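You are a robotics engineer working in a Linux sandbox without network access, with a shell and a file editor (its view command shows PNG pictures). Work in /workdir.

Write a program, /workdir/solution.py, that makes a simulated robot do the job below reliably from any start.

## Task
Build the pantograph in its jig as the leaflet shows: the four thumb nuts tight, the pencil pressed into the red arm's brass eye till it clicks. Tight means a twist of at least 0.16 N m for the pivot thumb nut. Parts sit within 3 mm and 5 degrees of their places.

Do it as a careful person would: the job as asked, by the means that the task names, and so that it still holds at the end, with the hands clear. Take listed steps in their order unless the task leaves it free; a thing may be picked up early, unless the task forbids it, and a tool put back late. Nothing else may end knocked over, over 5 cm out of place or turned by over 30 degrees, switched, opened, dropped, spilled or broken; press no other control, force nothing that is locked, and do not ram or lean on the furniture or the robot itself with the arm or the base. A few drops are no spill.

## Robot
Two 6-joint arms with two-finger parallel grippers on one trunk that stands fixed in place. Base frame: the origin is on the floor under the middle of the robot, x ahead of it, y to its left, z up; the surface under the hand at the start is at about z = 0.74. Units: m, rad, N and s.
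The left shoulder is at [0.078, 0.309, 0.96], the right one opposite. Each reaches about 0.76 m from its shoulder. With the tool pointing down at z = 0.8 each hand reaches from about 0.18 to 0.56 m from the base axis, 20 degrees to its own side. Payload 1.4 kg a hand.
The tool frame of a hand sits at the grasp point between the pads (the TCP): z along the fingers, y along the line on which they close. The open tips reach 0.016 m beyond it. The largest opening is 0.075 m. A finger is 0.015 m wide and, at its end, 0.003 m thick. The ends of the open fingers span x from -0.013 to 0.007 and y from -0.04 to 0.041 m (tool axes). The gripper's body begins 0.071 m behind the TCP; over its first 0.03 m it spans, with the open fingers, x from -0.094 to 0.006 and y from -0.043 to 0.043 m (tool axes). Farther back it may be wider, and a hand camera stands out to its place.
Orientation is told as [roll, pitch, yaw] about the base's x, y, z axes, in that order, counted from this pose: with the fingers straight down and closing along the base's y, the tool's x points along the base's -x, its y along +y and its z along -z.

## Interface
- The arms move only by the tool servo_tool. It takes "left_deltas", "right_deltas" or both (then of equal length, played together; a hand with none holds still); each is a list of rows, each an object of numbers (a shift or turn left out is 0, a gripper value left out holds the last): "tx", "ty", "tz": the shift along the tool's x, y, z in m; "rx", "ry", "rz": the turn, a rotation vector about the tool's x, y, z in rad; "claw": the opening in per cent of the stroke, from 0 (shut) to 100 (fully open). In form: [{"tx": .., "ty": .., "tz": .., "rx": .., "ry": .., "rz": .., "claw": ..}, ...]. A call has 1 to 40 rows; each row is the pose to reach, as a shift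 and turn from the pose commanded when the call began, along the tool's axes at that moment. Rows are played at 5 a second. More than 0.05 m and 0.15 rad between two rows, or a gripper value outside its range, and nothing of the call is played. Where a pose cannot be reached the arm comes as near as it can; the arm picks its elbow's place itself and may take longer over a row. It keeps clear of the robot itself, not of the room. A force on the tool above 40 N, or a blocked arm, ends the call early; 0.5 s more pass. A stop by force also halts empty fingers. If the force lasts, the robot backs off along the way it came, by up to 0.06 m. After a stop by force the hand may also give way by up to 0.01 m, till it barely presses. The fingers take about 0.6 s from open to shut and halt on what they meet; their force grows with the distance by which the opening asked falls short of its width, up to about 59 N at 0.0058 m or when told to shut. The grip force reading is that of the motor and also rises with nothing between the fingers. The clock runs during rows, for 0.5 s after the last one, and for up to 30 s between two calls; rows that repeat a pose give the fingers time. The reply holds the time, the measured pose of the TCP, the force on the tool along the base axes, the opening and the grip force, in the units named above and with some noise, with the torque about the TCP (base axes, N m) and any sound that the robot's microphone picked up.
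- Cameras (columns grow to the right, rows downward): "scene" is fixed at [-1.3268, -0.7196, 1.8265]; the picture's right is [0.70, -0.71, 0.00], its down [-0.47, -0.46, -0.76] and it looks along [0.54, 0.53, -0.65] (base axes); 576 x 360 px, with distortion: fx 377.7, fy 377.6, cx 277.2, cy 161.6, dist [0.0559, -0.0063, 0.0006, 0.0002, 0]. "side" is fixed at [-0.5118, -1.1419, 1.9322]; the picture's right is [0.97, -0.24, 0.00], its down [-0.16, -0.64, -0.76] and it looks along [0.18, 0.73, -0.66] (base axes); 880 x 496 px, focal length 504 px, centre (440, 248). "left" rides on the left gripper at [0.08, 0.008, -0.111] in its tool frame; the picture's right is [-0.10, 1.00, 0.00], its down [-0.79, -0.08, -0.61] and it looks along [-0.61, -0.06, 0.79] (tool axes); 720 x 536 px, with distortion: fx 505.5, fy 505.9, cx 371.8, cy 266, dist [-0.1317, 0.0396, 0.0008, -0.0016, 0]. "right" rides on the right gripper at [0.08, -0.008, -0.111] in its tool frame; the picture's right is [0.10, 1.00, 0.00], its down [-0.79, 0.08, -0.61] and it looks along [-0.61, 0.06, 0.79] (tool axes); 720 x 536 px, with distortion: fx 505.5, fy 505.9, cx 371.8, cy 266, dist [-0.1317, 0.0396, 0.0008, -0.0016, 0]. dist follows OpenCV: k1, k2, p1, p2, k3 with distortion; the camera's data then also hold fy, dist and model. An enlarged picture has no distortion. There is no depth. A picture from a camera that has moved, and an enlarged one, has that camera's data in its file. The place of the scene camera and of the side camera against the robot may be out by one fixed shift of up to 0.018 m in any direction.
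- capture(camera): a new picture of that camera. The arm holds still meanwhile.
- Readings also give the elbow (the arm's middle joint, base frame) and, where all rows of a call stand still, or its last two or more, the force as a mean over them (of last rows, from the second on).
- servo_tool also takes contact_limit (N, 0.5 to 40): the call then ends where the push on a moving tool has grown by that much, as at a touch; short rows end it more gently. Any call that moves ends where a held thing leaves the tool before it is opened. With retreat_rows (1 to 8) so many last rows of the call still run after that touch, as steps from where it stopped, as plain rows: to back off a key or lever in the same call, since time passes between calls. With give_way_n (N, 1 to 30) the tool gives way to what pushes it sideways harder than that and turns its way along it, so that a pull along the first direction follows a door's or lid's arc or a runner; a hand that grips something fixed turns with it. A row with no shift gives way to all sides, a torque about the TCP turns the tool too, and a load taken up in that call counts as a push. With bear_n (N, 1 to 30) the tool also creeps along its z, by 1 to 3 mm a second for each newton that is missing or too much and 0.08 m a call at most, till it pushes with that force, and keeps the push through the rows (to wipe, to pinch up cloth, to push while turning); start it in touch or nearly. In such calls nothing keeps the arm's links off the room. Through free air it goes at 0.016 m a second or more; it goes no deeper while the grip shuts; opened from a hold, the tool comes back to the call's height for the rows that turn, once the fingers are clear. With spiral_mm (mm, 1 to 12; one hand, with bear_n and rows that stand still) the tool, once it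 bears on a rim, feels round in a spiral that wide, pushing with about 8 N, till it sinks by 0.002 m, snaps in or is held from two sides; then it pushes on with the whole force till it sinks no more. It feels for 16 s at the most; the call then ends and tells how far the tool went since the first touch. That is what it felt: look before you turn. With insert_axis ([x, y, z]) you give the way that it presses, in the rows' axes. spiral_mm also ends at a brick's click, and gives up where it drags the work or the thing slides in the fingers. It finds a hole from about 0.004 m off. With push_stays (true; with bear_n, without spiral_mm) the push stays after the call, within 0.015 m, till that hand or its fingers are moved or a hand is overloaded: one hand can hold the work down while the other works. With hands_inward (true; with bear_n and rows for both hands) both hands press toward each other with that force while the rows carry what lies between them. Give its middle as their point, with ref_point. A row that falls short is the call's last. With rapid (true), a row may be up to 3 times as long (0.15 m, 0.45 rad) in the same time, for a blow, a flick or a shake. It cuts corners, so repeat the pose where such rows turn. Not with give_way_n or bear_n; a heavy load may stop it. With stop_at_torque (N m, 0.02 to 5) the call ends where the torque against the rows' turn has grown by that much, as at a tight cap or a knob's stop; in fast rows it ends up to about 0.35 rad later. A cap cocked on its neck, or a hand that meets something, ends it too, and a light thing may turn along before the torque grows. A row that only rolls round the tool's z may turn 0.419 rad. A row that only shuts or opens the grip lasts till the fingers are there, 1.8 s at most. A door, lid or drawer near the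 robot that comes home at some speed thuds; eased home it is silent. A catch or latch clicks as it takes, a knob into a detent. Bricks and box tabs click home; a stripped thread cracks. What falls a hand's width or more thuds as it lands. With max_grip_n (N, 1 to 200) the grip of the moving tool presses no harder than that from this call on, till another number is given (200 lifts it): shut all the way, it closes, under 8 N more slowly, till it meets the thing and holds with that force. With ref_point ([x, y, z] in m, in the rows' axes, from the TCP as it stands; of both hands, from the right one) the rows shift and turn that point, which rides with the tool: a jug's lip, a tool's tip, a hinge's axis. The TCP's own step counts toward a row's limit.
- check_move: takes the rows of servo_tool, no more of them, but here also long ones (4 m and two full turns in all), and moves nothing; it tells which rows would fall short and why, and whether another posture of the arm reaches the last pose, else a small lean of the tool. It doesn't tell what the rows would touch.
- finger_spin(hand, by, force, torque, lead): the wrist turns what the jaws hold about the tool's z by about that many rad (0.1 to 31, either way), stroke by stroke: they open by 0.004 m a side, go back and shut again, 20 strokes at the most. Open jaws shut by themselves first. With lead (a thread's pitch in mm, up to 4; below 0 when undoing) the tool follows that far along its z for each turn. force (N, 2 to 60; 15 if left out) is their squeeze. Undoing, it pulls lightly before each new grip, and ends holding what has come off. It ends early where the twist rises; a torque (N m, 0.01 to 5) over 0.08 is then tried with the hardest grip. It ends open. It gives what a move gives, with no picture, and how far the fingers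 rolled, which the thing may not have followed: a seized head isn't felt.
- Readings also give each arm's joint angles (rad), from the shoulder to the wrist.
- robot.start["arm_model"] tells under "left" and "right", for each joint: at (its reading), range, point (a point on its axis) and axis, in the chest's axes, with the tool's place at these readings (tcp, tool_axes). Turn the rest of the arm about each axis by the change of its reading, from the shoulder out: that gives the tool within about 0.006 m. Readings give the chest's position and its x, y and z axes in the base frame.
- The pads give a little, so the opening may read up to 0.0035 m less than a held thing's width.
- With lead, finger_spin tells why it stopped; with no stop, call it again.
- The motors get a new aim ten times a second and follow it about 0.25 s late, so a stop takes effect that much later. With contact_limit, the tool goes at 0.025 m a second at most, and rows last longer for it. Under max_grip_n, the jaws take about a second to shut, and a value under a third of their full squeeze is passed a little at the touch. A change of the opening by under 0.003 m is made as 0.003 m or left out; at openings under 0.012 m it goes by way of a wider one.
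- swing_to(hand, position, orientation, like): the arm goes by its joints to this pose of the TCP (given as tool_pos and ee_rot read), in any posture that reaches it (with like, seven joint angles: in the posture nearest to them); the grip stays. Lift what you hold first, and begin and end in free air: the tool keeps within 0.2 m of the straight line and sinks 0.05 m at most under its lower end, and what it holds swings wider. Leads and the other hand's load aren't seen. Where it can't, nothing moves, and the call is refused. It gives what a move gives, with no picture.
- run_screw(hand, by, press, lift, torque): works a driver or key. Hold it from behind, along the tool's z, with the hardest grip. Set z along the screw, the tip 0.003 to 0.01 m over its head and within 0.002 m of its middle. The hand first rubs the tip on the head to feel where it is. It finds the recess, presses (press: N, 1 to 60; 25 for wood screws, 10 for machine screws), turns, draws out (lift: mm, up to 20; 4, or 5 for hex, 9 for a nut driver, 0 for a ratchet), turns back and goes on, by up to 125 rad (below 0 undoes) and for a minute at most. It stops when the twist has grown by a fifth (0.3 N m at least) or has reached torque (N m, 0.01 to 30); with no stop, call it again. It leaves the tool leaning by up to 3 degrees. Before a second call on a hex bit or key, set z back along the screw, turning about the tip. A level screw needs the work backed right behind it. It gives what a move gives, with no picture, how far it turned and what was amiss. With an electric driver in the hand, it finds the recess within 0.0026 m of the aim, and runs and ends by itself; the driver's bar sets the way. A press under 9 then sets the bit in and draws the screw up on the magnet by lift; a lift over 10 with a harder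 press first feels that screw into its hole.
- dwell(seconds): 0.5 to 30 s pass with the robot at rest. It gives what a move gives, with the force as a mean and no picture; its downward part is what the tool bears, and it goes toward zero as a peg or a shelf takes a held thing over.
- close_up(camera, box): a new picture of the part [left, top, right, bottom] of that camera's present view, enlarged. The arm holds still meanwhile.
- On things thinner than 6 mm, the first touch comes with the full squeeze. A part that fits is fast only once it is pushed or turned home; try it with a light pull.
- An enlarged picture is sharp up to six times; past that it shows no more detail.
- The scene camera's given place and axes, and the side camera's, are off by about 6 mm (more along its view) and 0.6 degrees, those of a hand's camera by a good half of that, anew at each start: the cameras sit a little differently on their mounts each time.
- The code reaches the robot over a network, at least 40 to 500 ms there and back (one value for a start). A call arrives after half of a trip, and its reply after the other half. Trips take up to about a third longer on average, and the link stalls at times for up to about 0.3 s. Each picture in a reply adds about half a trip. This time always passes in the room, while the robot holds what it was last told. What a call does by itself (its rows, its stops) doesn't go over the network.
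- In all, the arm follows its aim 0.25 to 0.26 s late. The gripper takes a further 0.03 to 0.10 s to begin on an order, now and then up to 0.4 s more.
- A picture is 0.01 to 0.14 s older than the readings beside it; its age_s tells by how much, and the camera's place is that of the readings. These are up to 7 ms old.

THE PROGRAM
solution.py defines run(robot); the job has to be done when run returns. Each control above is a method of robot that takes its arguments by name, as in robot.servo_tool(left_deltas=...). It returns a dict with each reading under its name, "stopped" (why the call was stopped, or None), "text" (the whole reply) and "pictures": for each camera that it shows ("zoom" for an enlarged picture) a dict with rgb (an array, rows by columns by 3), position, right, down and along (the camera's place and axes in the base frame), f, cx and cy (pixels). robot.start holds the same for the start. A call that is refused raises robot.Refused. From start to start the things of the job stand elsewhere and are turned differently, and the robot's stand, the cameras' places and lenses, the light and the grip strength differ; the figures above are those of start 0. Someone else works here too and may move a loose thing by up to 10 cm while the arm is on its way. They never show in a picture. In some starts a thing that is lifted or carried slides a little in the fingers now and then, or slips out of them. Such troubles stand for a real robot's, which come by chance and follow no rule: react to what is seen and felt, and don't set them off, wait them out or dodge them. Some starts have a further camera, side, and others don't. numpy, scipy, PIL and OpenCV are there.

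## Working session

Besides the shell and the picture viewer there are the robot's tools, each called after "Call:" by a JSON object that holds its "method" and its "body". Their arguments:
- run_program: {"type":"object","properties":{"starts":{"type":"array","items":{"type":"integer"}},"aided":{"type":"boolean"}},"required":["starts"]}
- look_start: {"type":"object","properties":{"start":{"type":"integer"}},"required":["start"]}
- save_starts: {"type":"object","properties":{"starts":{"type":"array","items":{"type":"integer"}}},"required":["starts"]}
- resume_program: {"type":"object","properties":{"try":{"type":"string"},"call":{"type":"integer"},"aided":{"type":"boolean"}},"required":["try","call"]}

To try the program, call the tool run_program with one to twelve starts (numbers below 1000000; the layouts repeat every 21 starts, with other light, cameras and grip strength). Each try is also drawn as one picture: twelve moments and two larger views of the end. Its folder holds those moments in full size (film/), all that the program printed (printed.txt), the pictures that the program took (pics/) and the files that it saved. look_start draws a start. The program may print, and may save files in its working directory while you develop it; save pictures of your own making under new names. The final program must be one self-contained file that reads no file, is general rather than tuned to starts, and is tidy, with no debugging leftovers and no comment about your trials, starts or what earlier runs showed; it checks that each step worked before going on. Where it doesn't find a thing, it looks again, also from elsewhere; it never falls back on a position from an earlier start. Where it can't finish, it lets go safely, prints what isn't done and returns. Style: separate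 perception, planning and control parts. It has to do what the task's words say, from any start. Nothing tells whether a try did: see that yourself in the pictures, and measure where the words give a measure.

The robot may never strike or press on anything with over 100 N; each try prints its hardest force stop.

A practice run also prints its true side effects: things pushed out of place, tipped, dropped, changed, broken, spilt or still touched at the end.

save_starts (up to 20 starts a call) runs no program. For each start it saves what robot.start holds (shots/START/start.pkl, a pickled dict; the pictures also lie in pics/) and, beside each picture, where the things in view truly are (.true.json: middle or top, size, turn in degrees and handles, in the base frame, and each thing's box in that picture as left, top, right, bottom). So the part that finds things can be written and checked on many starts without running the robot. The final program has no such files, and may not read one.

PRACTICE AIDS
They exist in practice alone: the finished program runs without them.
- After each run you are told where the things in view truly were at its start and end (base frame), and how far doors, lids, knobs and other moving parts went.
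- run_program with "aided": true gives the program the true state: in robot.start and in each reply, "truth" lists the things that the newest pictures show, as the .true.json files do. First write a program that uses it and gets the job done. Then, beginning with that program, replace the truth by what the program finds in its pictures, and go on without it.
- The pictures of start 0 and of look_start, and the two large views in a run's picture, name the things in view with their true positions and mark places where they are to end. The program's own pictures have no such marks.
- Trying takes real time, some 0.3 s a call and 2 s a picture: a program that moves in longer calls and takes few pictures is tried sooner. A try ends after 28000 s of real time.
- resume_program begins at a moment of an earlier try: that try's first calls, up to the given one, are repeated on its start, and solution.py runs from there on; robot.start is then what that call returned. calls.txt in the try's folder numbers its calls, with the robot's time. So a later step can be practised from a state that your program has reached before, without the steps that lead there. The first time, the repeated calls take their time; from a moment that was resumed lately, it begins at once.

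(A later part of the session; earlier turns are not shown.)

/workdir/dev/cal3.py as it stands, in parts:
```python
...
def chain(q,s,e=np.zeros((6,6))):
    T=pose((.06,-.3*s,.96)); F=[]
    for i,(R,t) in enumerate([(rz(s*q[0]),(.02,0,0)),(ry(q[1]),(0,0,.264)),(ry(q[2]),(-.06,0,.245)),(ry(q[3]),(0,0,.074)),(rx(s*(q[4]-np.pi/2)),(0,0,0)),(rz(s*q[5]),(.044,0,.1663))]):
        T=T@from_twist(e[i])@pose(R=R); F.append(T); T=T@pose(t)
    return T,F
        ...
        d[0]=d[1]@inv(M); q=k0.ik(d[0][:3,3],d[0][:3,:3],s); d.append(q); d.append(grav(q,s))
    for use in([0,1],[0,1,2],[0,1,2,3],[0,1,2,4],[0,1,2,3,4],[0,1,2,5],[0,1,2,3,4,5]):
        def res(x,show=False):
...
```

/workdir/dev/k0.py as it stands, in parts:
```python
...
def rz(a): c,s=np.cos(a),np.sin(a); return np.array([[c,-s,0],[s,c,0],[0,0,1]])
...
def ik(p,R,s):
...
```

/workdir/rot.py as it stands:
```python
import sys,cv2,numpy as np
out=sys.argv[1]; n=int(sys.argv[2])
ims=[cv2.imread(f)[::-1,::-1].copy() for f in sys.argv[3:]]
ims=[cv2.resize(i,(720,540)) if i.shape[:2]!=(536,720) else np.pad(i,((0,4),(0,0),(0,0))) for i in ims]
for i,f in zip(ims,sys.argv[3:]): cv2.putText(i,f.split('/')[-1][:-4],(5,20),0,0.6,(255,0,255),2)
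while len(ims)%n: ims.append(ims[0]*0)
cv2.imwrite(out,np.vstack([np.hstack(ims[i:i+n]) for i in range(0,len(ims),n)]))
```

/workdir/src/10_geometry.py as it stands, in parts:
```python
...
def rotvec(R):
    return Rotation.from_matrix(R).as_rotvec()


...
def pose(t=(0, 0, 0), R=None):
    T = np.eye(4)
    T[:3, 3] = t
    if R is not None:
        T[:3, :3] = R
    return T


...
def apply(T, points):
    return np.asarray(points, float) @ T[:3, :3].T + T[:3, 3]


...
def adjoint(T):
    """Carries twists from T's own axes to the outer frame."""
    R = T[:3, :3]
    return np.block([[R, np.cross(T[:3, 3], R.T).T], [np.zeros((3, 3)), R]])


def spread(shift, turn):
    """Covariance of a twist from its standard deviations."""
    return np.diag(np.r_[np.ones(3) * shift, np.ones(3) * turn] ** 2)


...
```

```bash
cd /workdir; python - <<'E'
s=open('dev/cal3.py').read()
s=s[:s.index("    for use in")]+'''
    J=pose((.38275,.125,.758))
    for Tt,Tc,CJ,I,qr,qc,q,tau in D:
        tr=J@inv(CJ)@inv(M); qt=k0.ik(tr[:3,3],tr[:3,:3],s)
        print(hand,Tt[:3,3]*1e3,(tr[:3,3]-Tt[:3,3])*1e3,rotvec(tr[:3,:3]@Tt[:3,:3].T)*1e3,rotvec(Tt[:3,:3].T@tr[:3,:3])*1e3,(q-qr)*1e3,None if qt is None else (qt-q)*1e3)
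'''
exec(s)
E
python - <<'E'
import pickle,numpy as np
np.set_printoptions(precision=4,suppress=True,linewidth=170)
d=pickle.load(open('/workdir/shots/2/start.pkl','rb'))
print(d['arm_model']['right'])
E
```

```text
left [399.4 276.8 906.9] [-11.   -4.6  -3.8] [-75.3   8.6  86.6] [  25.1  -17.3 -111. ] [-0.1 -1.5  0.3 -2.  -0.9 -0.5] [-12.4 -32.3  46.1 -18.1 -35.5 100. ]
left [397.2 184.1 908.7] [-10.5  -4.1  -1.8] [-62.3  23.5  90.1] [  27.7   -4.2 -108.5] [-0.7 -0.3 -0.7  0.8 -0.3  2. ] [ -7.1 -33.8  52.7 -24.3 -30.1 102.5]
left [434.6 162.7 924.5] [-14.5  -3.   -4.7] [-44.2  24.  107.5] [  20.5  -27.8 -113.6] [ 1.  -1.3  2.3  0.8  1.6 -0.9] [ -2.6 -39.8  75.2 -41.6 -34.3 111.7]
left [389.  134.5 850.1] [-9.2 -4.2 -1.5] [-67.8  29.   84.3] [  25.8   15.  -108. ] [-0.9 -1.6  0.5 -0.6  0.9  0.2] [ -4.3 -23.5  47.8 -26.5 -31.6 104.2]
left [398.7 217.5 911.6] [-8.2 -7.  -3.3] [-43.1  -6.1 105.9] [  36.9    9.7 -107.9] [-0.7  3.7 -2.3  3.  -0.6 -3.8] [ -4.8 -37.6  66.6 -37.1 -37.5 102.6]
left [534.8  64.  938.5] [-14.4   1.2  -7.8] [-53.9  29.3  98.1] [  14.8  -25.7 -111.8] [-0.1 -3.6  5.4 -0.1  0.4 -1.7] [ -1.8 -76.8 161.3 -84.7 -30.2 110.1]
left [467.9  67.6 840.9] [-13.2  -5.5  -6.2] [-51.4  22.   94.3] [  34.2    5.2 -104.1] [ 0.1 -0.  -0.6 -0.1  0.6  1. ] [  2.8 -33.1  81.9 -47.6 -33.9 106.9]
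left [524.6 263.9 905.1] [-11.9  -5.8  -3.6] [-43.2  19.4 101. ] [  25.1  -21.9 -106.5] [ 0.2 -1.5  0.8 -1.1  0.  -2.8] [ -5.5 -56.5 116.8 -62.2 -33.8 101.4]
left [382.1 169.3 904.9] [-10.   -4.4  -1.2] [-43.   32.1 100.1] [  28.9   -2.8 -109.8] [ 0.1 -0.2  2.1 -2.5  1.1  3.1] [ -6.8 -31.8  56.1 -28.8 -29.8 104.3]
left [511.3 218.6 858.3] [-12.9  -5.3  -5.7] [-74.5   8.7  84.4] [  31.2  -20.6 -106.5] [-0.7 -0.5 -0.8 -1.5 -1.3 -2.5] [ -3.7 -31.3  64.7 -35.8 -38.7 102.9]
left [415.6 150.9 895.6] [-12.   -3.6  -3.4] [-29.   24.7 109. ] [  27.5  -14.1 -111.3] [ 1.4 -0.7  1.1  0.9 -1.3  2.2] [ -4.9 -36.1  74.4 -43.4 -30.6 107.3]
left [419.2 154.9 921. ] [-7.1 -5.5 -2.3] [-48.4  13.3  97. ] [  19.8   29.1 -103.4] [-1.5 -3.1  4.4  0.2  4.5  6. ] [ -2.4 -31.9  61.5 -30.8 -35.5 101. ]
left [421.2 213.1 920.2] [-12.1  -6.4  -3.8] [-39.6   7.3 105.2] [  29.7  -16.3 -107.5] [-0.5  0.6  0.5 -0.6  1.  -1.7] [ -1.8 -40.4  74.4 -41.5 -33.1 106. ]
left [432.1 177.8 864.2] [-12.4  -3.9  -4.3] [-60.9  23.1  96.8] [  28.7  -11.1 -112.6] [-0.3  0.7  1.6 -1.3 -0.6 -0.2] [ -5.4 -27.6  56.3 -31.2 -32.3 107.6]
left [378.8  94.6 946.6] [-14.5  -3.3  -5.6] [-46.3  26.6 104.5] [  28.7  -17.3 -112.5] [ 0.6 -1.7  1.1  1.6  1.4 -0.2] [  3.  -35.6  68.  -37.5 -32.5 115.5]
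left [491.7 174.3 900.5] [-6.8 -4.3 -1.3] [-56.8   8.1  93.5] [  17.6   29.8 -104.1] [-0.5 -1.5  0.6 -0.6  0.7  0.9] [ -5.1 -38.4  74.7 -39.1 -35.6  99.1]
left [391.6 118.7 870.5] [-11.7  -4.5  -5.6] [-41.7   9.7 111.5] [  35.1    2.9 -114.1] [-0.3 -0.   1.8 -0.7  1.5 -1.4] [ -2.3 -29.8  67.4 -40.4 -35.2 111.6]
left [451.4 185.4 897.1] [-12.1  -5.7  -3.4] [-66.4  29.4  82.2] [  29.4   -9.2 -105.3] [ 0.2 -1.4  1.7 -1.3 -1.6 -1.8] [ -2.1 -28.1  52.8 -26.1 -31.6 103.5]
left [383.8 198.4 875.2] [-13.3  -3.6  -5.9] [-63.3  12.9  99.1] [  29.2  -18.9 -113.1] [ 0.7  0.   0.3  0.7 -0.2 -0. ] [ -3.5 -27.   49.3 -25.2 -35.6 109.4]
left [396.1 250.3 877.5] [-8.1 -5.9 -2.2] [-50.5   6.6  96.7] [  33.3    7.6 -103.9] [-1.   0.8 -0.6 -0.3 -0.6  0.7] [ -9.6 -30.   55.7 -29.2 -35.5  94.7]
left [492.2  -7.5 881.8] [-11.5  -2.1  -5.5] [-51.7  32.2  96. ] [  30.9    5.3 -109.3] [-0.2 -1.5  4.3 -1.8 -0.3 -0.3] [  -3.  -101.5  217.7 -116.4  -32.1  106.5]
left [493.5  -6.4 882.3] [-12.6  -3.5  -5.6] [-50.9  31.7  94.3] [  30.3    5.1 -107.5] [ 0.4  0.8 -0.1  0.3  0.2  0.2] [   0.9 -102.2  219.4 -117.3  -30.4  108.3]
left [503.8   5.3 879.6] [-13.   -5.   -6.1] [-47.9  33.7  93.1] [  28.     6.2 -106.1] [-0.7 -0.3  0.4 -0.7 -1.2  0.2] [   3.8  -85.1  188.2 -100.9  -27.5  109.8]
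right [415.6 -56.7 865.6] [-15.1   7.6   9. ] [  32.3 -112.6   45.5] [-48.5 -94.5 -67.3] [ 0.5  1.3 -2.5  0.4  0.4  1. ] [  43.7 -108.8  153.9 -156.7   22.8  -16.9]
right [456.8  13.6 915.3] [-19.6  12.4   6.5] [ 53.1 -95.9  42.6] [ 74.3 -72.6 -55.2] [-1.4 -2.9  3.5 -1.7 -0.5 -2.2] [  53.6 -128.3  216.2 -194.6   27.    -2.2]
right [452.1  99.8 861.5] [-21.5  10.    3.3] [ 55.3 -95.5  52.4] [-95.9 -44.6 -61.1] [ -0.7   8.  -14.4   8.4  -1.2   0.8] [  45.4 -198.3  381.5 -290.6   18.7  -14.3]
right [403.7 -19.1 898.4] [-17.9   9.    5.9] [  38.6 -101.4   50.9] [-93.5 -42.8 -61.5] [ -1.3   3.3 -16.3   2.7  -0.5  -1. ] [  48.9 -109.8  160.3 -155.5   22.1  -12.1]
right [330.2  13.7 898.2] [-18.8  15.3   3. ] [ 59.8 -79.9  48.9] [-58.5 -84.  -43.4] [-1.5  0.4 -2.   0.3 -1.4  0.9] [  68.7  -84.7  126.  -137.6   27.5   11.1]
right [389.8  75.2 924.3] [-22.2  16.1  -1. ] [ 66.8 -70.2  46. ] [   2.4 -101.   -36.2] [-1.4 -2.6  4.6 -1.4 -0.1 -1.7] [  60.5 -165.1  312.4 -241.9   19.2    9. ]
right [428.9  69.  891.2] [-20.   11.4   9.3] [  44.4 -101.9   49.4] [-90.3 -48.5 -65.4] [-0.9  3.2 -7.2  4.6 -0.4 -1. ] [  52.  -105.7  172.  -171.6   29.4  -15.2]
right [446.7  72.1 906.2] [-22.9  14.2   2.3] [ 63.2 -78.   44.1] [ 94.7 -35.1 -42.7] [-2.8 -5.6 13.8 -7.6  0.8 -5. ] [  57.4 -160.2  304.6 -242.5   23.6    5.6]
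right [434.4  67.6 914.9] [-22.8  15.5   0.9] [ 55.8 -84.4  52.2] [ 16.5 -99.8 -52.3] [-0.  -2.9  4.4 -1.5 -0.2  1.7] [  60.7 -186.   352.7 -264.9   26.1   -1.8]
right [354.7  44.6 852. ] [-20.8  16.4   1.1] [ 62.3 -69.6  47.5] [-43.3 -89.3 -33.6] [ 0.   0.4 -1.8  2.  -0.4 -0.1] [  65.5  -81.9  145.1 -152.9   21.7   12.1]
right [406.4  77.4 890.3] [-20.2  13.3   6.3] [ 53.9 -91.6  51.4] [-81.3 -66.  -54.5] [-0.1  2.4 -5.4  3.1 -0.   0.2] [  55.8 -110.4  187.3 -179.9   26.8   -8.1]
right [344.3 -31.3 873.2] [-18.9  15.4   4. ] [ 57.2 -77.6  43.9] [  -7.7 -101.6  -29. ] [-1.3  0.6 -1.1 -1.1  0.6 -1.4] [  74.4  -79.3  115.4 -126.    32.5   19.1]
right [467.9 -36.  871.8] [-21.   12.4   7.7] [ 47.3 -97.1  48.2] [102.  -33.  -50.1] [-2.5 -2.   3.1 -2.7 -0.2 -5.1] [  57.8 -112.4  190.2 -182.7   27.8   -3.5]
right [426.1  -6.  931.3] [-20.4  14.3   2.3] [ 59.  -83.2  47.3] [ 71.5 -76.3 -41.4] [-2.  -1.8  3.3 -2.1  1.2  0.8] [  60.3 -126.3  212.2 -185.6   21.7    5.8]
right [465.2 -36.7 896.3] [-21.2  13.    8.4] [ 43.3 -92.2  46.9] [ 89.7 -50.8 -44.3] [-2.6 -0.6  2.9 -5.4  1.4 -4.2] [  60.5 -106.4  171.6 -163.5   30.7   -3. ]
right [452.9  15.9 899. ] [-18.7  13.3   7.5] [ 44.1 -91.1  50.4] [-41.1 -95.4 -44.5] [ 0.2  3.2 -2.8  1.9  0.2  1.7] [  53.1 -116.5  189.8 -172.4   23.6  -10.2]
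right [406.1  58.6 890.9] [-19.7  14.3  -0.1] [ 63.9 -87.7  43. ] [ 36.  -98.2 -51.8] [-0.7 -1.7  1.7 -0.2  0.5 -2.5] [  56.8 -147.   274.  -233.2   25.8    5.8]
right [506.4  31.4 883. ] [-18.9  10.7   6.4] [  37.9 -105.8   48.3] [-38.3 -95.8 -65.7] [-1.   1.2 -3.7  1.5  0.3  1.5] [  43.3 -177.3  323.8 -253.6   22.3  -18.1]
right [513.3  -2.5 877.3] [-19.3  10.4   2.4] [ 46.4 -91.7  44.8] [ 70.6 -74.5 -45. ] [-0.6 -2.   5.  -2.6  1.3 -2.9] [  43.6 -189.5  361.5 -273.1   18.3   -8.9]
right [504.5   5.2 891.8] [-22.9   9.1   1. ] [ 44.  -93.   51.8] [ -10.2 -102.8  -51.1] [-1.   2.4 -2.6  1.5 -0.6  0.2] [  44.9 -270.9  517.9 -348.7   14.9  -13.7]
right [500.7   8.3 889.8] [-22.8   6.   -0.1] [ 46.9 -91.8  46.7] [ -11.8 -103.3  -44.9] [  0.2   3.8 -17.3   4.8   1.   -0. ] [  39.7 -292.4  562.9 -372.8   12.8  -12.7]
right [495.8  10.6 888.1] [-23.3   5.9  -1. ] [ 48.2 -91.2  46.6] [ -12.8 -103.8  -43.5] [-1.5  3.5 -6.3  3.5  1.4  0.8] [  40.7 -296.8  574.1 -379.9   13.2  -11.4]
right [494.8   7.6 885.2] [-24.    7.7  -0.7] [ 47.2 -91.5  50. ] [ -12.7 -103.5  -47.1] [-1.4  0.9  3.   0.2 -0.1  0.4] [  44.5 -281.7  542.9 -363.3   14.2  -11.1]
right [501.1  -6.6 879.5] [-23.3   7.7  -0.4] [ 40.7 -95.4  50.4] [  -5.5 -103.2  -51.2] [-0.6  1.5 -2.5  0.8  0.7 -0.8] [  44.4 -266.   509.7 -345.6   18.   -12.8]
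right [505.  -10.3 880.5] [-23.7   7.5  -0.9] [ 39.7 -96.4  50.5] [  -4.5 -103.   -52.8] [ 0.   4.2 -7.1  4.6  0.3 -0.4] [  44.  -274.5  527.9 -355.7   17.8  -13.4]
{'at': [-0.46338, 0.1035, 0.0, 1.77552, 1.2699, 1.58301, -0.45501], 'range': [[-2.58309, 3.01942], [-1.53589, 2.05949], [0.0, 0.0], [0.03491, 3.05433], [-1.53589, 1.53589], [0.03491, 3.10669], [-2.05949, 2.05949]], 'point': [[0.06, -0.3, -0.0409], [0.0779, -0.3089, 0.0], [0.0779, -0.3089, 0.0], [0.1023, -0.3211, 0.2626], [0.3274, -0.4336, 0.2454], [0.3622, -0.451, 0.1712], [0.3265, -0.4337, 0.1361]], 'axis': [[0.0, 0.0, 1.0], [0.447, 0.8945, 0.0], [0.0, 0.0, 0.0], [0.447, 0.8945, 0.0], [0.447, 0.8945, 0.0], [-0.8945, 0.447, 0.0073], [-0.012, -0.0077, -0.9999]], 'slides': [False, False, False, False, False, False, False], 'tcp': [0.2809, -0.4343, 0.0057], 'tool_axes': [[-0.9999, 0.0085, 0.0119], [0.0084, 0.9999, -0.0078], [-0.012, -0.0077, -0.9999]]}
```

```bash
cd /workdir; python - <<'E'
s=open('dev/cal3.py').read()
s=s[:s.index("    for use in")]+'''
    J0=pose((.38275,.125,.758))
    def feats(d,use):
        Tt,Tc,CJ,I,qr,qc,q,tau=d
        T,F=chain(q,s); ax=[Z*s,Y,Y,Y,X*s,Z*s]
        W=np.array([F[j][:3,:3]@ax[j] for j in range(6)]); V=np.array([np.cross(W[j],T[:3,3]-F[j][:3,3]) for j in range(6)])
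        Jf=np.c_[V,W].T; Jr=np.c_[0*V,W].T; R=T[:3,:3]
        tr=J0@inv(CJ)@inv(M)
        A=adjoint(inv(T)@Tc); Mt=np.kron(np.eye(2),R)@A
        B=np.block([[np.eye(3),-np.cross(np.eye(3),T[:3,3]-J0[:3,3])],[np.zeros((3,3)),np.eye(3)]])
        cols={'off':Jf*.03,'tilt':Jr*.05,'mount':Mt*[.004,.004,.004,.006,.006,.006],'base':np.eye(6)[:,:3]*.02,'baserot':B[:,3:]*.01,'flex':Jf*tau*.005,'back':Jf*np.tanh((qc-qr)/.005)*.005,'flexr':Jr*tau*.01,'toolrot':np.vstack([np.zeros((3,3)),R])*.05}
        y=np.r_[tr[:3,3]-T[:3,3],rotvec(tr[:3,:3]@R.T)]
        C=np.kron(np.eye(2),R)@adjoint(inv(tr)@J0); C=C@np.linalg.inv(I+np.eye(6))@C.T+spread(.0003,.001)
        return [cols[u] for u in use],y,np.linalg.inv(np.linalg.cholesky(C))
    for use in(['off','mount','base','back'],['tilt','mount','base','back'],['off','tilt','mount','base','back'],['off','tilt','mount','base','back','flex'],['off','tilt','mount','base','back','flex','baserot'],['off','tilt','mount','base','back','flex','flexr','toolrot']):
        Fs=[feats(d,use) for d in D]; A=np.vstack([w@np.hstack(c) for c,y,w in Fs]); b=np.concatenate([w@y for c,y,w in Fs])
        x=np.linalg.solve(A.T@A+np.eye(A.shape[1]),A.T@b); E=np.array([y-np.hstack(c)@x for c,y,w in Fs])
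        print(hand,use,'cost',round(((A@x-b)**2).sum()+x@x),'rms',np.sqrt((E**2).mean(0))*1e3)
        k=0; sc={'off':30,'tilt':50,'mount':np.array([4,4,4,6,6,6]),'base':20,'baserot':10,'flex':5,'back':5,'flexr':10,'toolrot':50}
        if len(use)>4:
          for u,c in zip(use,Fs[0][0]): print('    ',u,x[k:k+c.shape[1]]*sc[u]); k+=c.shape[1]
'''
exec(s)
E
```

```text
left ['off', 'mount', 'base', 'back'] cost 222 rms [0.4 0.4 0.4 1.9 1.7 0.9]
left ['tilt', 'mount', 'base', 'back'] cost 648 rms [0.7 0.7 1.2 1.7 1.6 1. ]
left ['off', 'tilt', 'mount', 'base', 'back'] cost 173 rms [0.3 0.3 0.4 1.9 1.7 1. ]
     off [ -8.1  14.5  -7.9   4.1 -37.4  31.5]
     tilt [-1.4 -3.6 -3.6 -3.6  3.  66.9]
     mount [-2.9  1.1  0.6 -1.8  0.1 -0.5]
     base [-9.8  2.1 -0.8]
     back [-3.8 -0.9 -0.  -0.4 -2.1 -1.5]
left ['off', 'tilt', 'mount', 'base', 'back', 'flex'] cost 112 rms [0.3 0.3 0.4 1.3 0.9 0.9]
     off [ -7.5  -7.9  -1.8   1.3 -38.7  31.7]
     tilt [-1.2 -0.9 -0.9 -0.9  3.8 67.6]
     mount [-2.9  0.6  1.2 -1.6  0.7 -0. ]
     base [-9.2  2.2 -3.4]
     back [-3.7 -1.  -0.   0.  -2.1 -1.5]
     flex [0.  0.9 0.  4.8 4.1 0. ]
left ['off', 'tilt', 'mount', 'base', 'back', 'flex', 'baserot'] cost 65 rms [0.2 0.3 0.2 0.7 0.8 0.7]
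     off [ -5.8   3.8  -1.7  -0.  -37.   32.3]
     tilt [-1.6 -0.5 -0.5 -0.5 -1.5 68.5]
     mount [-3.   0.5  1.4 -2.   0.4 -0.3]
     base [-7.8  2.9 -0.5]
     back [-3.7 -1.  -0.3 -0.6 -2.5 -1.5]
     flex [ 0.   0.6 -0.   3.5  6.9  0. ]
     baserot [ 1.5 -8.9  0.7]
left ['off', 'tilt', 'mount', 'base', 'back', 'flex', 'flexr', 'toolrot'] cost 108 rms [0.3 0.3 0.4 1.2 0.9 0.9]
     off [ -7.6  -6.5   0.5   1.8 -38.9  22. ]
     tilt [-1.1 -4.7 -4.7 -4.7  3.8 38.8]
     mount [-3.1  1.3  0.5 -0.4 -0.6 -0.5]
     base [-9.2  2.2 -4. ]
     back [-3.7 -1.1 -0.   0.1 -1.9 -1.5]
     flex [ 0.   0.9 -0.5  2.3  0.7  0. ]
     flexr [0.  0.1 1.8 2.7 7.  0. ]
     toolrot [ -1.4  -1.3 -38.8]
right ['off', 'mount', 'base', 'back'] cost 1331 rms [1.7 1.3 0.8 1.9 1.4 1.3]
right ['tilt', 'mount', 'base', 'back'] cost 5349 rms [1.7 3.2 3.1 3.1 2.5 1.5]
right ['off', 'tilt', 'mount', 'base', 'back'] cost 1232 rms [1.4 1.3 1.  1.8 1.2 1.3]
     off [-11.2  30.9 -48.5 -63.    0.3 -14.4]
     tilt [  6.5  -7.7  -7.7  -7.7  -0.1 -41. ]
     mount [ 0.  -1.7  4.3  0.2  0.7 -0.2]
     base [-45.1  -1.5   4.2]
     back [-3.7 -0.9  0.3  0.5 -1.9 -1.2]
right ['off', 'tilt', 'mount', 'base', 'back', 'flex'] cost 1079 rms [1.3 1.2 0.9 1.9 1.8 1.3]
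     off [-10.8  24.3  24.2 -54.5   0.5 -14.1]
     tilt [  8.   -9.6  -9.6  -9.6   0.5 -39.6]
     mount [-0.   0.4  1.6 -0.3  0.9  0. ]
     base [-42.8   0.2  -0. ]
     back [-3.7 -0.8  0.1  0.1 -1.7 -1.3]
     flex [  0.    0.4 -13.    4.   -4.9   0. ]
right ['off', 'tilt', 'mount', 'base', 'back', 'flex', 'baserot'] cost 1033 rms [1.2 1.2 0.9 1.7 1.7 1.1]
     off [ -6.4  35.3  24.6 -56.4  -1.5 -14.1]
     tilt [  6.3  -9.3  -9.3  -9.3  -2.3 -40. ]
     mount [-0.   0.2  2.  -0.2  0.8 -0.1]
     base [-38.7  -0.6   5.6]
     back [-3.7 -0.7  0.1  0.1 -1.9 -1.3]
     flex [  0.    0.5 -13.2   6.8   2.6   0. ]
     baserot [  4.4 -12.   -4.8]
right ['off', 'tilt', 'mount', 'base', 'back', 'flex', 'flexr', 'toolrot'] cost 1025 rms [1.2 1.2 0.9 1.5 1.4 1.3]
     off [-10.2  31.7  55.8 -54.3   1.2  -8.3]
     tilt [  7.  -48.7 -48.7 -48.7  -0.4 -23. ]
     mount [-0.1  1.   0.9 -0.3  0.2 -0.3]
     base [-42.3   0.3   0.4]
     back [-3.6 -0.8  0.2  0.2 -1.6 -1.2]
     flex [  0.    0.2 -19.    7.4  -8.2   0. ]
     flexr [  0.   -0.2  21.4 -15.6   8.1   0. ]
     toolrot [ -0.6   0.4 -23. ]
```

```bash
cd /workdir; cat > dev/cal5.py <<'E'
s=open('dev/cal3.py').read()
s=s[:s.index("    for use in")]+'''
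    J0=pose((.38275,.125,.758)); qm=np.mean([d[6] for d in D],0)
    def feats(d,use):
        Tt,Tc,CJ,I,qr,qc,q,tau=d
        T,F=chain(q,s); ax=[Z*s,Y,Y,Y,X*s,Z*s]
        W=np.array([F[j][:3,:3]@ax[j] for j in range(6)]); V=np.array([np.cross(W[j],T[:3,3]-F[j][:3,3]) for j in range(6)])
        Jf=np.c_[V,W].T; Jr=np.c_[0*V,W].T; R=T[:3,:3]
        tr=J0@inv(CJ)@inv(M)
        A=adjoint(inv(T)@Tc); Mt=np.kron(np.eye(2),R)@A
        B=np.block([[np.eye(3),-np.cross(np.eye(3),T[:3,3]-J0[:3,3])],[np.zeros((3,3)),np.eye(3)]])
        E3=np.eye(6)[:,:3]
        cols={'off':Jf,'tilt':Jr,'mount':Mt,'base':E3,'baserot':B[:,3:],'flex':Jf*tau,'back':Jf*np.tanh((qc-qr)/.005),'flexr':Jr*tau,'toolrot':np.vstack([np.zeros((3,3)),R]),
          'scale':Mt[:,:3]*apply(CJ,[.1,0,0]),'gain':Jf*(q-qm),'quad':Jf*(q-qm)**2,'posq':np.hstack([E3*(q[k]-qm[k]) for k in range(6)]),'posp':np.hstack([E3*(T[k,3]-[.43,.1,.9][k]) for k in range(3)]),
          'tshift':np.vstack([R,np.zeros((3,3))]),'radial':np.vstack([rz(s*q[0]),np.zeros((3,3))]),'backp':np.vstack([V.T,0*V.T])*np.tanh((qc-qr)/.005),'lag':Jf*(q-qr)}
        y=np.r_[tr[:3,3]-T[:3,3],rotvec(tr[:3,:3]@R.T)]
        C=np.kron(np.eye(2),R)@adjoint(inv(tr)@J0); C=C@np.linalg.inv(I+np.eye(6))@C.T+spread(.0003,.001)
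        return [cols[u]*sc[u]*1e-3 for u in use],y,np.linalg.inv(np.linalg.cholesky(C))
    sc={'off':30,'tilt':50,'mount':np.array([4,4,4,6,6,6]),'base':20,'baserot':10,'flex':5,'back':5,'flexr':10,'toolrot':50,'scale':30,'gain':30,'quad':30,'posq':20,'posp':50,'tshift':20,'radial':20,'backp':10,'lag':1000}
    b0=['off','tilt','mount','base','back','baserot']
    for ex in([],['scale'],['gain'],['gain','quad'],['posq'],['posp'],['tshift'],['radial'],['backp'],['lag']):
        use=b0+ex
        Fs=[feats(d,use) for d in D]; A=np.vstack([w@np.hstack(c) for c,y,w in Fs]); b=np.concatenate([w@y for c,y,w in Fs])
        x=np.linalg.solve(A.T@A+np.eye(A.shape[1]),A.T@b); E=np.array([y-np.hstack(c)@x for c,y,w in Fs])
        print(hand,ex,'cost',round(((A@x-b)**2).sum()+x@x),'rms',np.sqrt((E**2).mean(0))*1e3)
        k=0
        for u,c in zip(use,Fs[0][0]):
            if u in ex and s>0: print('    ',u,x[k:k+c.shape[1]]*sc[u])
            k+=c.shape[1]
        if not ex and s>0: print(np.c_[E*1e3,[d[6]*57.3 for d in D]])
'''
exec(s)
E
python dev/cal5.py
```

```text
left [] cost 92 rms [0.3 0.3 0.2 0.8 1.5 0.7]
left ['scale'] cost 89 rms [0.3 0.3 0.2 0.9 1.5 0.8]
left ['gain'] cost 58 rms [0.2 0.3 0.2 0.5 0.9 0.7]
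left ['gain', 'quad'] cost 56 rms [0.2 0.3 0.2 0.5 0.9 0.7]
left ['posq'] cost 79 rms [0.2 0.2 0.2 0.9 1.5 0.8]
left ['posp'] cost 86 rms [0.3 0.3 0.2 0.9 1.5 0.8]
left ['tshift'] cost 91 rms [0.3 0.3 0.2 0.8 1.5 0.7]
left ['radial'] cost 89 rms [0.3 0.3 0.2 0.9 1.5 0.8]
left ['backp'] cost 84 rms [0.2 0.3 0.2 0.8 1.5 0.7]
left ['lag'] cost 87 rms [0.3 0.3 0.2 0.8 1.5 0.7]
right [] cost 1173 rms [1.4 1.3 1.  1.8 1.2 1.1]
[[  0.1  -1.6   0.2  -1.7  -2.   -0.3  28.7  22.7 107.8  20.2  82.2  27.3]
 [  0.2  -0.1  -0.5  -0.3   0.7  -0.1  40.5  36.8  72.4  45.3  86.1 -44.8]
 [  1.1   0.3   1.6  -0.7  -1.8  -0.   40.6  61.8  39.9  61.4  87.3  67.1]
 [ -0.4  -1.1  -0.5  -3.   -0.5   1.8  32.8  24.7  96.   38.3  86.8  66.9]
 [  2.   -1.9  -0.7   0.1  -0.3  -2.8  47.6  24.9  92.5  45.5  95.   36.8]
 [  1.4   1.9  -0.9   0.7   2.   -0.3  51.   53.1  39.7  71.9  96.7  -1.3]
 [  0.1  -0.5   2.3  -1.1  -0.3   1.2  39.4  36.9  81.2  33.3  85.9  63.4]
 [  1.1   1.1   0.2  -1.8  -0.1  -1.1  49.1  52.5  47.1  63.5  92.6 -67.5]
 [  0.7   1.9  -0.2  -0.7   1.1   0.6  45.9  54.8  39.   66.3  92.4  -7.8]
 [  0.8  -0.5   0.2  -0.2   0.3  -0.8  50.5  39.   80.8  45.1  99.5  26.6]
 [  0.3  -0.3   0.9   0.1   0.6   1.5  44.   40.8  71.5  44.8  91.4  52.4]
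 [  0.9  -1.8  -1.3   3.   -1.2  -0.8  47.4  20.  106.5  31.9 100.8   4.9]
 [ -0.4  -1.3  -0.    2.6  -1.8   0.6  38.5  32.6  91.3  32.   91.9 -71.2]
 [  0.7   0.7  -1.2   1.2  -0.8  -0.5  44.1  36.2  68.8  57.8  94.7 -42.8]
 [ -0.6  -0.6   0.1   0.8  -0.7   1.3  39.3  28.6  93.2  29.7  95.  -60.9]
 [  0.5   1.3   1.2   3.4   2.    1.5  38.9  38.3  73.2  42.1  96.1  22.3]
 [  1.8   0.6  -0.8  -1.1  -1.1  -2.6  46.5  50.1  52.6  61.8  87.2 -16.1]
 [  0.5   3.    2.2  -1.6   0.6   1.   33.1  54.7  48.7  50.8  84.1  23.1]
 [  1.1   2.2   0.4  -2.3  -1.4   0.8  37.   56.4  45.7  58.5  91.9 -42.3]
 [ -1.2   0.8  -0.2   1.5   1.4  -0.2  34.7  61.8  30.9  67.8  91.9   4.8]
 [ -2.6  -0.1  -0.8   0.5  -0.6  -0.3  35.2  63.1  28.7  69.5  92.3   5.9]
 [ -3.   -0.3  -1.3   0.6  -1.5  -0.4  35.8  63.5  28.2  70.4  92.9   6.6]
 [ -2.4  -0.8  -1.1   0.4  -0.3  -0.9  35.6  62.7  30.4  69.5  92.8   6.6]
 [ -2.1  -0.7  -0.4  -3.3  -0.9  -0.1  33.7  61.8  33.4  67.9  91.4   5.1]
 [ -2.3  -0.5  -0.2  -2.7  -1.9   0.   32.9  62.2  32.4  68.4  90.6   4.4]]
right ['scale'] cost 1051 rms [1.2 1.4 0.8 1.7 1.1 1.2]
     scale [13.2 -1.4 19.1]
right ['gain'] cost 994 rms [1.2 1.3 0.9 1.4 1.3 1.8]
     gain [-19.9   0.5   7.   13.5 -14.4  -0.7]
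right ['gain', 'quad'] cost 838 rms [1.1 1.1 0.7 1.6 1.7 1.4]
     gain [-15.6 -12.5  -9.4   0.  -13.1  -1.1]
     quad [-20.4 -25.3  21.2 -16.8  44.1  -1.3]
right ['posq'] cost 416 rms [0.8 0.8 0.4 1.4 1.4 1. ]
     posq [ 16.8   8.4   8.1  -8.6 -15.2   0.2  -6.5 -12.9  -1.3  -4.4  -7.8  -6.8 -12.   -2.4  -6.6   0.1  -0.3   1.4]
right ['posp'] cost 492 rms [0.8 0.9 0.5 1.4 1.3 1. ]
     posp [-18.7   4.8   9.5  40.5  14.9  27.1  -2.3  10.8 -18.4]
right ['tshift'] cost 1172 rms [1.4 1.3 1.  1.8 1.2 1.1]
     tshift [-1.2  0.2  4.2]
right ['radial'] cost 757 rms [1.2 1.  0.6 1.6 1.1 1.2]
     radial [ -8.  -15.5   3.5]
right ['backp'] cost 1067 rms [1.4 1.2 0.9 1.6 1.2 1.1]
     backp [ 2.4  0.7  0.6 -0.4  4.1 16.2]
right ['lag'] cost 1016 rms [1.3 1.1 1.  1.9 1.8 1.2]
     lag [  172.6  -708.5  -188.1   560.2 -1401.8    64. ]
```

```bash
cd /workdir; sed -i 's/^    J0=pose((.38275,.125,.758)); qm/    D=[d for d in D if d[6][2]>.62]; J0=pose((.38275,.125,.758)); qm/; s/if u in ex and s>0/if (u in ex or not ex) and s>0/' dev/cal5.py; python dev/cal5.py | grep -v "^left"
```

```text
right [] cost 249 rms [0.7 0.5 0.6 1.2 1.4 1. ]
     off [  4.3  26.7 -22.2 -88.1  -9.1 -10.9]
     tilt [ -0.9  -4.4  -4.4  -4.4   2.8 -36.1]
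     mount [ 0.7  1.4  1.   0.   0.8 -0.2]
     base [-34.3  -7.5   4.1]
     back [-4.2 -0.8 -0.6 -0.5 -1.7 -1.3]
     baserot [ -2.6 -11.7  -2.6]
[[ -0.1  -0.   -0.3  -0.3  -2.5  -1.2  28.7  22.7 107.8  20.2  82.2  27.3]
 [ -0.1  -0.   -0.3   0.1  -0.   -0.2  40.5  36.8  72.4  45.3  86.1 -44.8]
 [ -1.   -1.    0.1  -0.   -1.3   0.1  40.6  61.8  39.9  61.4  87.3  67.1]
 [ -1.3  -0.1  -0.7  -1.5  -0.7   1.5  32.8  24.7  96.   38.3  86.8  66.9]
 [  1.6  -0.3   0.    0.6  -1.   -2.5  47.6  24.9  92.5  45.5  95.   36.8]
 [  0.3   0.4  -0.7   0.4   2.3   0.6  51.   53.1  39.7  71.9  96.7  -1.3]
 [ -0.    0.3   1.2  -1.8  -0.8  -0.1  39.4  36.9  81.2  33.3  85.9  63.4]
 [  0.5   0.5   0.   -1.4  -0.4  -0.1  49.1  52.5  47.1  63.5  92.6 -67.5]
 [ -0.4  -0.   -0.4  -1.1   0.4   0.3  45.9  54.8  39.   66.3  92.4  -7.8]
 [  0.4   0.4   0.7  -0.9   1.1  -0.1  50.5  39.   80.8  45.1  99.5  26.6]
 [  0.2   0.3   0.7   0.5  -1.    1.   44.   40.8  71.5  44.8  91.4  52.4]
 [  0.7  -0.2  -0.7   1.5  -0.3  -0.8  47.4  20.  106.5  31.9 100.8   4.9]
 [ -0.2  -0.9   0.1   2.   -1.7  -0.3  38.5  32.6  91.3  32.   91.9 -71.2]
 [ -0.    0.3  -0.6   1.8  -0.4   0.3  44.1  36.2  68.8  57.8  94.7 -42.8]
 [ -0.3  -0.4   0.1  -0.3  -0.1   0.3  39.3  28.6  93.2  29.7  95.  -60.9]
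 [  0.    0.2   0.9   1.8   3.    0.3  38.9  38.3  73.2  42.1  96.1  22.3]
 [  0.7   0.   -0.8  -0.5  -2.2  -1.9  46.5  50.1  52.6  61.8  87.2 -16.1]
 [ -1.4   1.2   0.3  -1.7   1.1   0.1  33.1  54.7  48.7  50.8  84.1  23.1]
 [ -0.8   0.2  -0.2  -1.6  -0.2   1.5  37.   56.4  45.7  58.5  91.9 -42.3]]
right ['scale'] cost 199 rms [0.5 0.5 0.5 1.2 1.3 1. ]
     scale [ 6.7 10.4 14.1]
right ['gain'] cost 192 rms [0.5 0.5 0.4 0.9 1.1 1. ]
     gain [-10.7  -4.5  -5.9  -2.9  -9.5  -0.4]
right ['gain', 'quad'] cost 167 rms [0.5 0.5 0.4 1.  1.1 0.9]
     gain [ -8.7  -8.8 -10.3  -6.8  -9.3  -0.4]
     quad [  4.7  -8.2  11.1 -16.3  -3.4  -0.4]
right ['posq'] cost 104 rms [0.3 0.3 0.3 1.1 1.3 1. ]
     posq [  6.2  -1.9   4.4 -10.4 -13.3   0.3  -7.7  -9.5   1.4  -3.2  -2.9  -3.2  -2.3   0.6  -5.3  -0.9  -0.    1.7]
right ['posp'] cost 158 rms [0.4 0.5 0.4 1.1 1.4 1. ]
     posp [-17.5  -3.1  -7.4  14.4  -3.8   5.8   2.6   8.6 -10. ]
right ['tshift'] cost 249 rms [0.7 0.5 0.6 1.2 1.4 1. ]
     tshift [-1.6  0.9 -0. ]
right ['radial'] cost 163 rms [0.4 0.4 0.5 1.2 1.2 1. ]
     radial [-6.9 -6.7  0. ]
right ['backp'] cost 237 rms [0.7 0.5 0.5 1.1 1.3 1. ]
     backp [ 0.8  0.8 -0.8 -1.6  1.3  4.2]
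right ['lag'] cost 197 rms [0.6 0.4 0.5 1.4 1.4 1. ]
     lag [ 181.5 -599.6 -249.7  163.4 -763.8   94.7]
```

```bash
cd /workdir; python rot.py m1.png 2 runs/008_start3/pics/015_zoom.png runs/008_start3/pics/030_zoom.png runs/008_start5/pics/015_zoom.png runs/008_start5/pics/030_zoom.png; python - <<'E'
import cv2,numpy as np
ims=[cv2.resize(cv2.imread(f'/workdir/runs/008_start3/pics/{f}.png')[::-1,::-1][60:380,200:520].copy(),(720,720),interpolation=cv2.INTER_CUBIC) for f in('009_left','022_right')]
ims=[(255*(i/255.)**.6).astype(np.uint8) for i in ims]
cv2.imwrite('/workdir/m1.png',np.vstack([cv2.imread('/workdir/m1.png'),np.hstack(ims)]))
E
cat dev/f3.py
```

```text
import sys; sys.path.insert(0,'dev')
from geo import *
from k0 import rpy2R
np.set_printoptions(precision=1,suppress=True,linewidth=170)
L=pickle.load(open('runs/007_start2/log.pkl','rb'))
E=[e for e in L if e['kind']=='pic']
for hand,m in(('left',1),('right',-1)):
  S=[e for e in E if e['hand']==hand][:22]
  e=S[0]; p=Pic(e['pic']); Rt=rpy2R(e['r'][hand+'_ee_rot']); Rm=Rt.T@p.R; tm=Rt.T@(p.t-e['r'][hand+'_tool_pos'])
  P=[(Pic(e['pic']),e['r'][hand+'_opening']) for e in S]
  V=np.array([[7.4,2.2,10.4],[8.2,6.5,-16.5],[7.3,23,-55],[-4.6,0.2,13],[-40,4,-50]])*1e-3
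  segs=[(0,1,1),(1,2,1),(3,4,-1)]
  def model(V,o):
    X=[];T=[];sg=[];ok=[]
    for s in(-1,1):
        W=V*[1,s,1]+[0,s*o/2,0]
        for a,b,k in segs:
            t=np.linspace(.1,.8,12)[:,None]; X.append(W[a]+(W[b]-W[a])*t); T.append(np.tile(W[b]-W[a],(12,1))); ok+=[k>0 or o>.015]*12
    return np.vstack(X),np.vstack(T),np.array(ok)
  for w in(8,5,3,3):
    obs=[]
    for p,o in P:
        X,T,ok=model(V,o); u=p.pix((X-tm)@Rm); d=p.pix((X+T*1e-3-tm)@Rm)-u; d/=np.linalg.norm(d,axis=1)[:,None]; n=np.c_[-d[:,1],d[:,0]]
        off,g,_=p.edge(u,n,w); k=(g>8)&ok&(u[:,1]<425); obs.append((k,(u+n*off[:,None])[k],n[k]))
    V0=V.copy()
    def res(x):
        V=x.reshape(-1,3); return np.concatenate([((p.pix((model(V,o)[0][k]-tm)@Rm)-u)*n).sum(1) for (p,o),(k,u,n) in zip(P,obs)]+[(x-V0.ravel())*300])
    s=least_squares(res,V.ravel(),loss='cauchy',f_scale=w/4,x_scale=.001); V=s.x.reshape(-1,3)
  print(hand,V*1000,np.median(abs(s.fun)))
L=pickle.load(open('runs/008_start0/log.pkl','rb'))
ims=[e['pic']['rgb'] for e in L if e['kind']=='pic' and e['box'] is not None]
cv2.imwrite('m1.png',np.hstack([(255*(i/255)**.6).astype(np.uint8)[:,:,::-1] for i in ims]))
```

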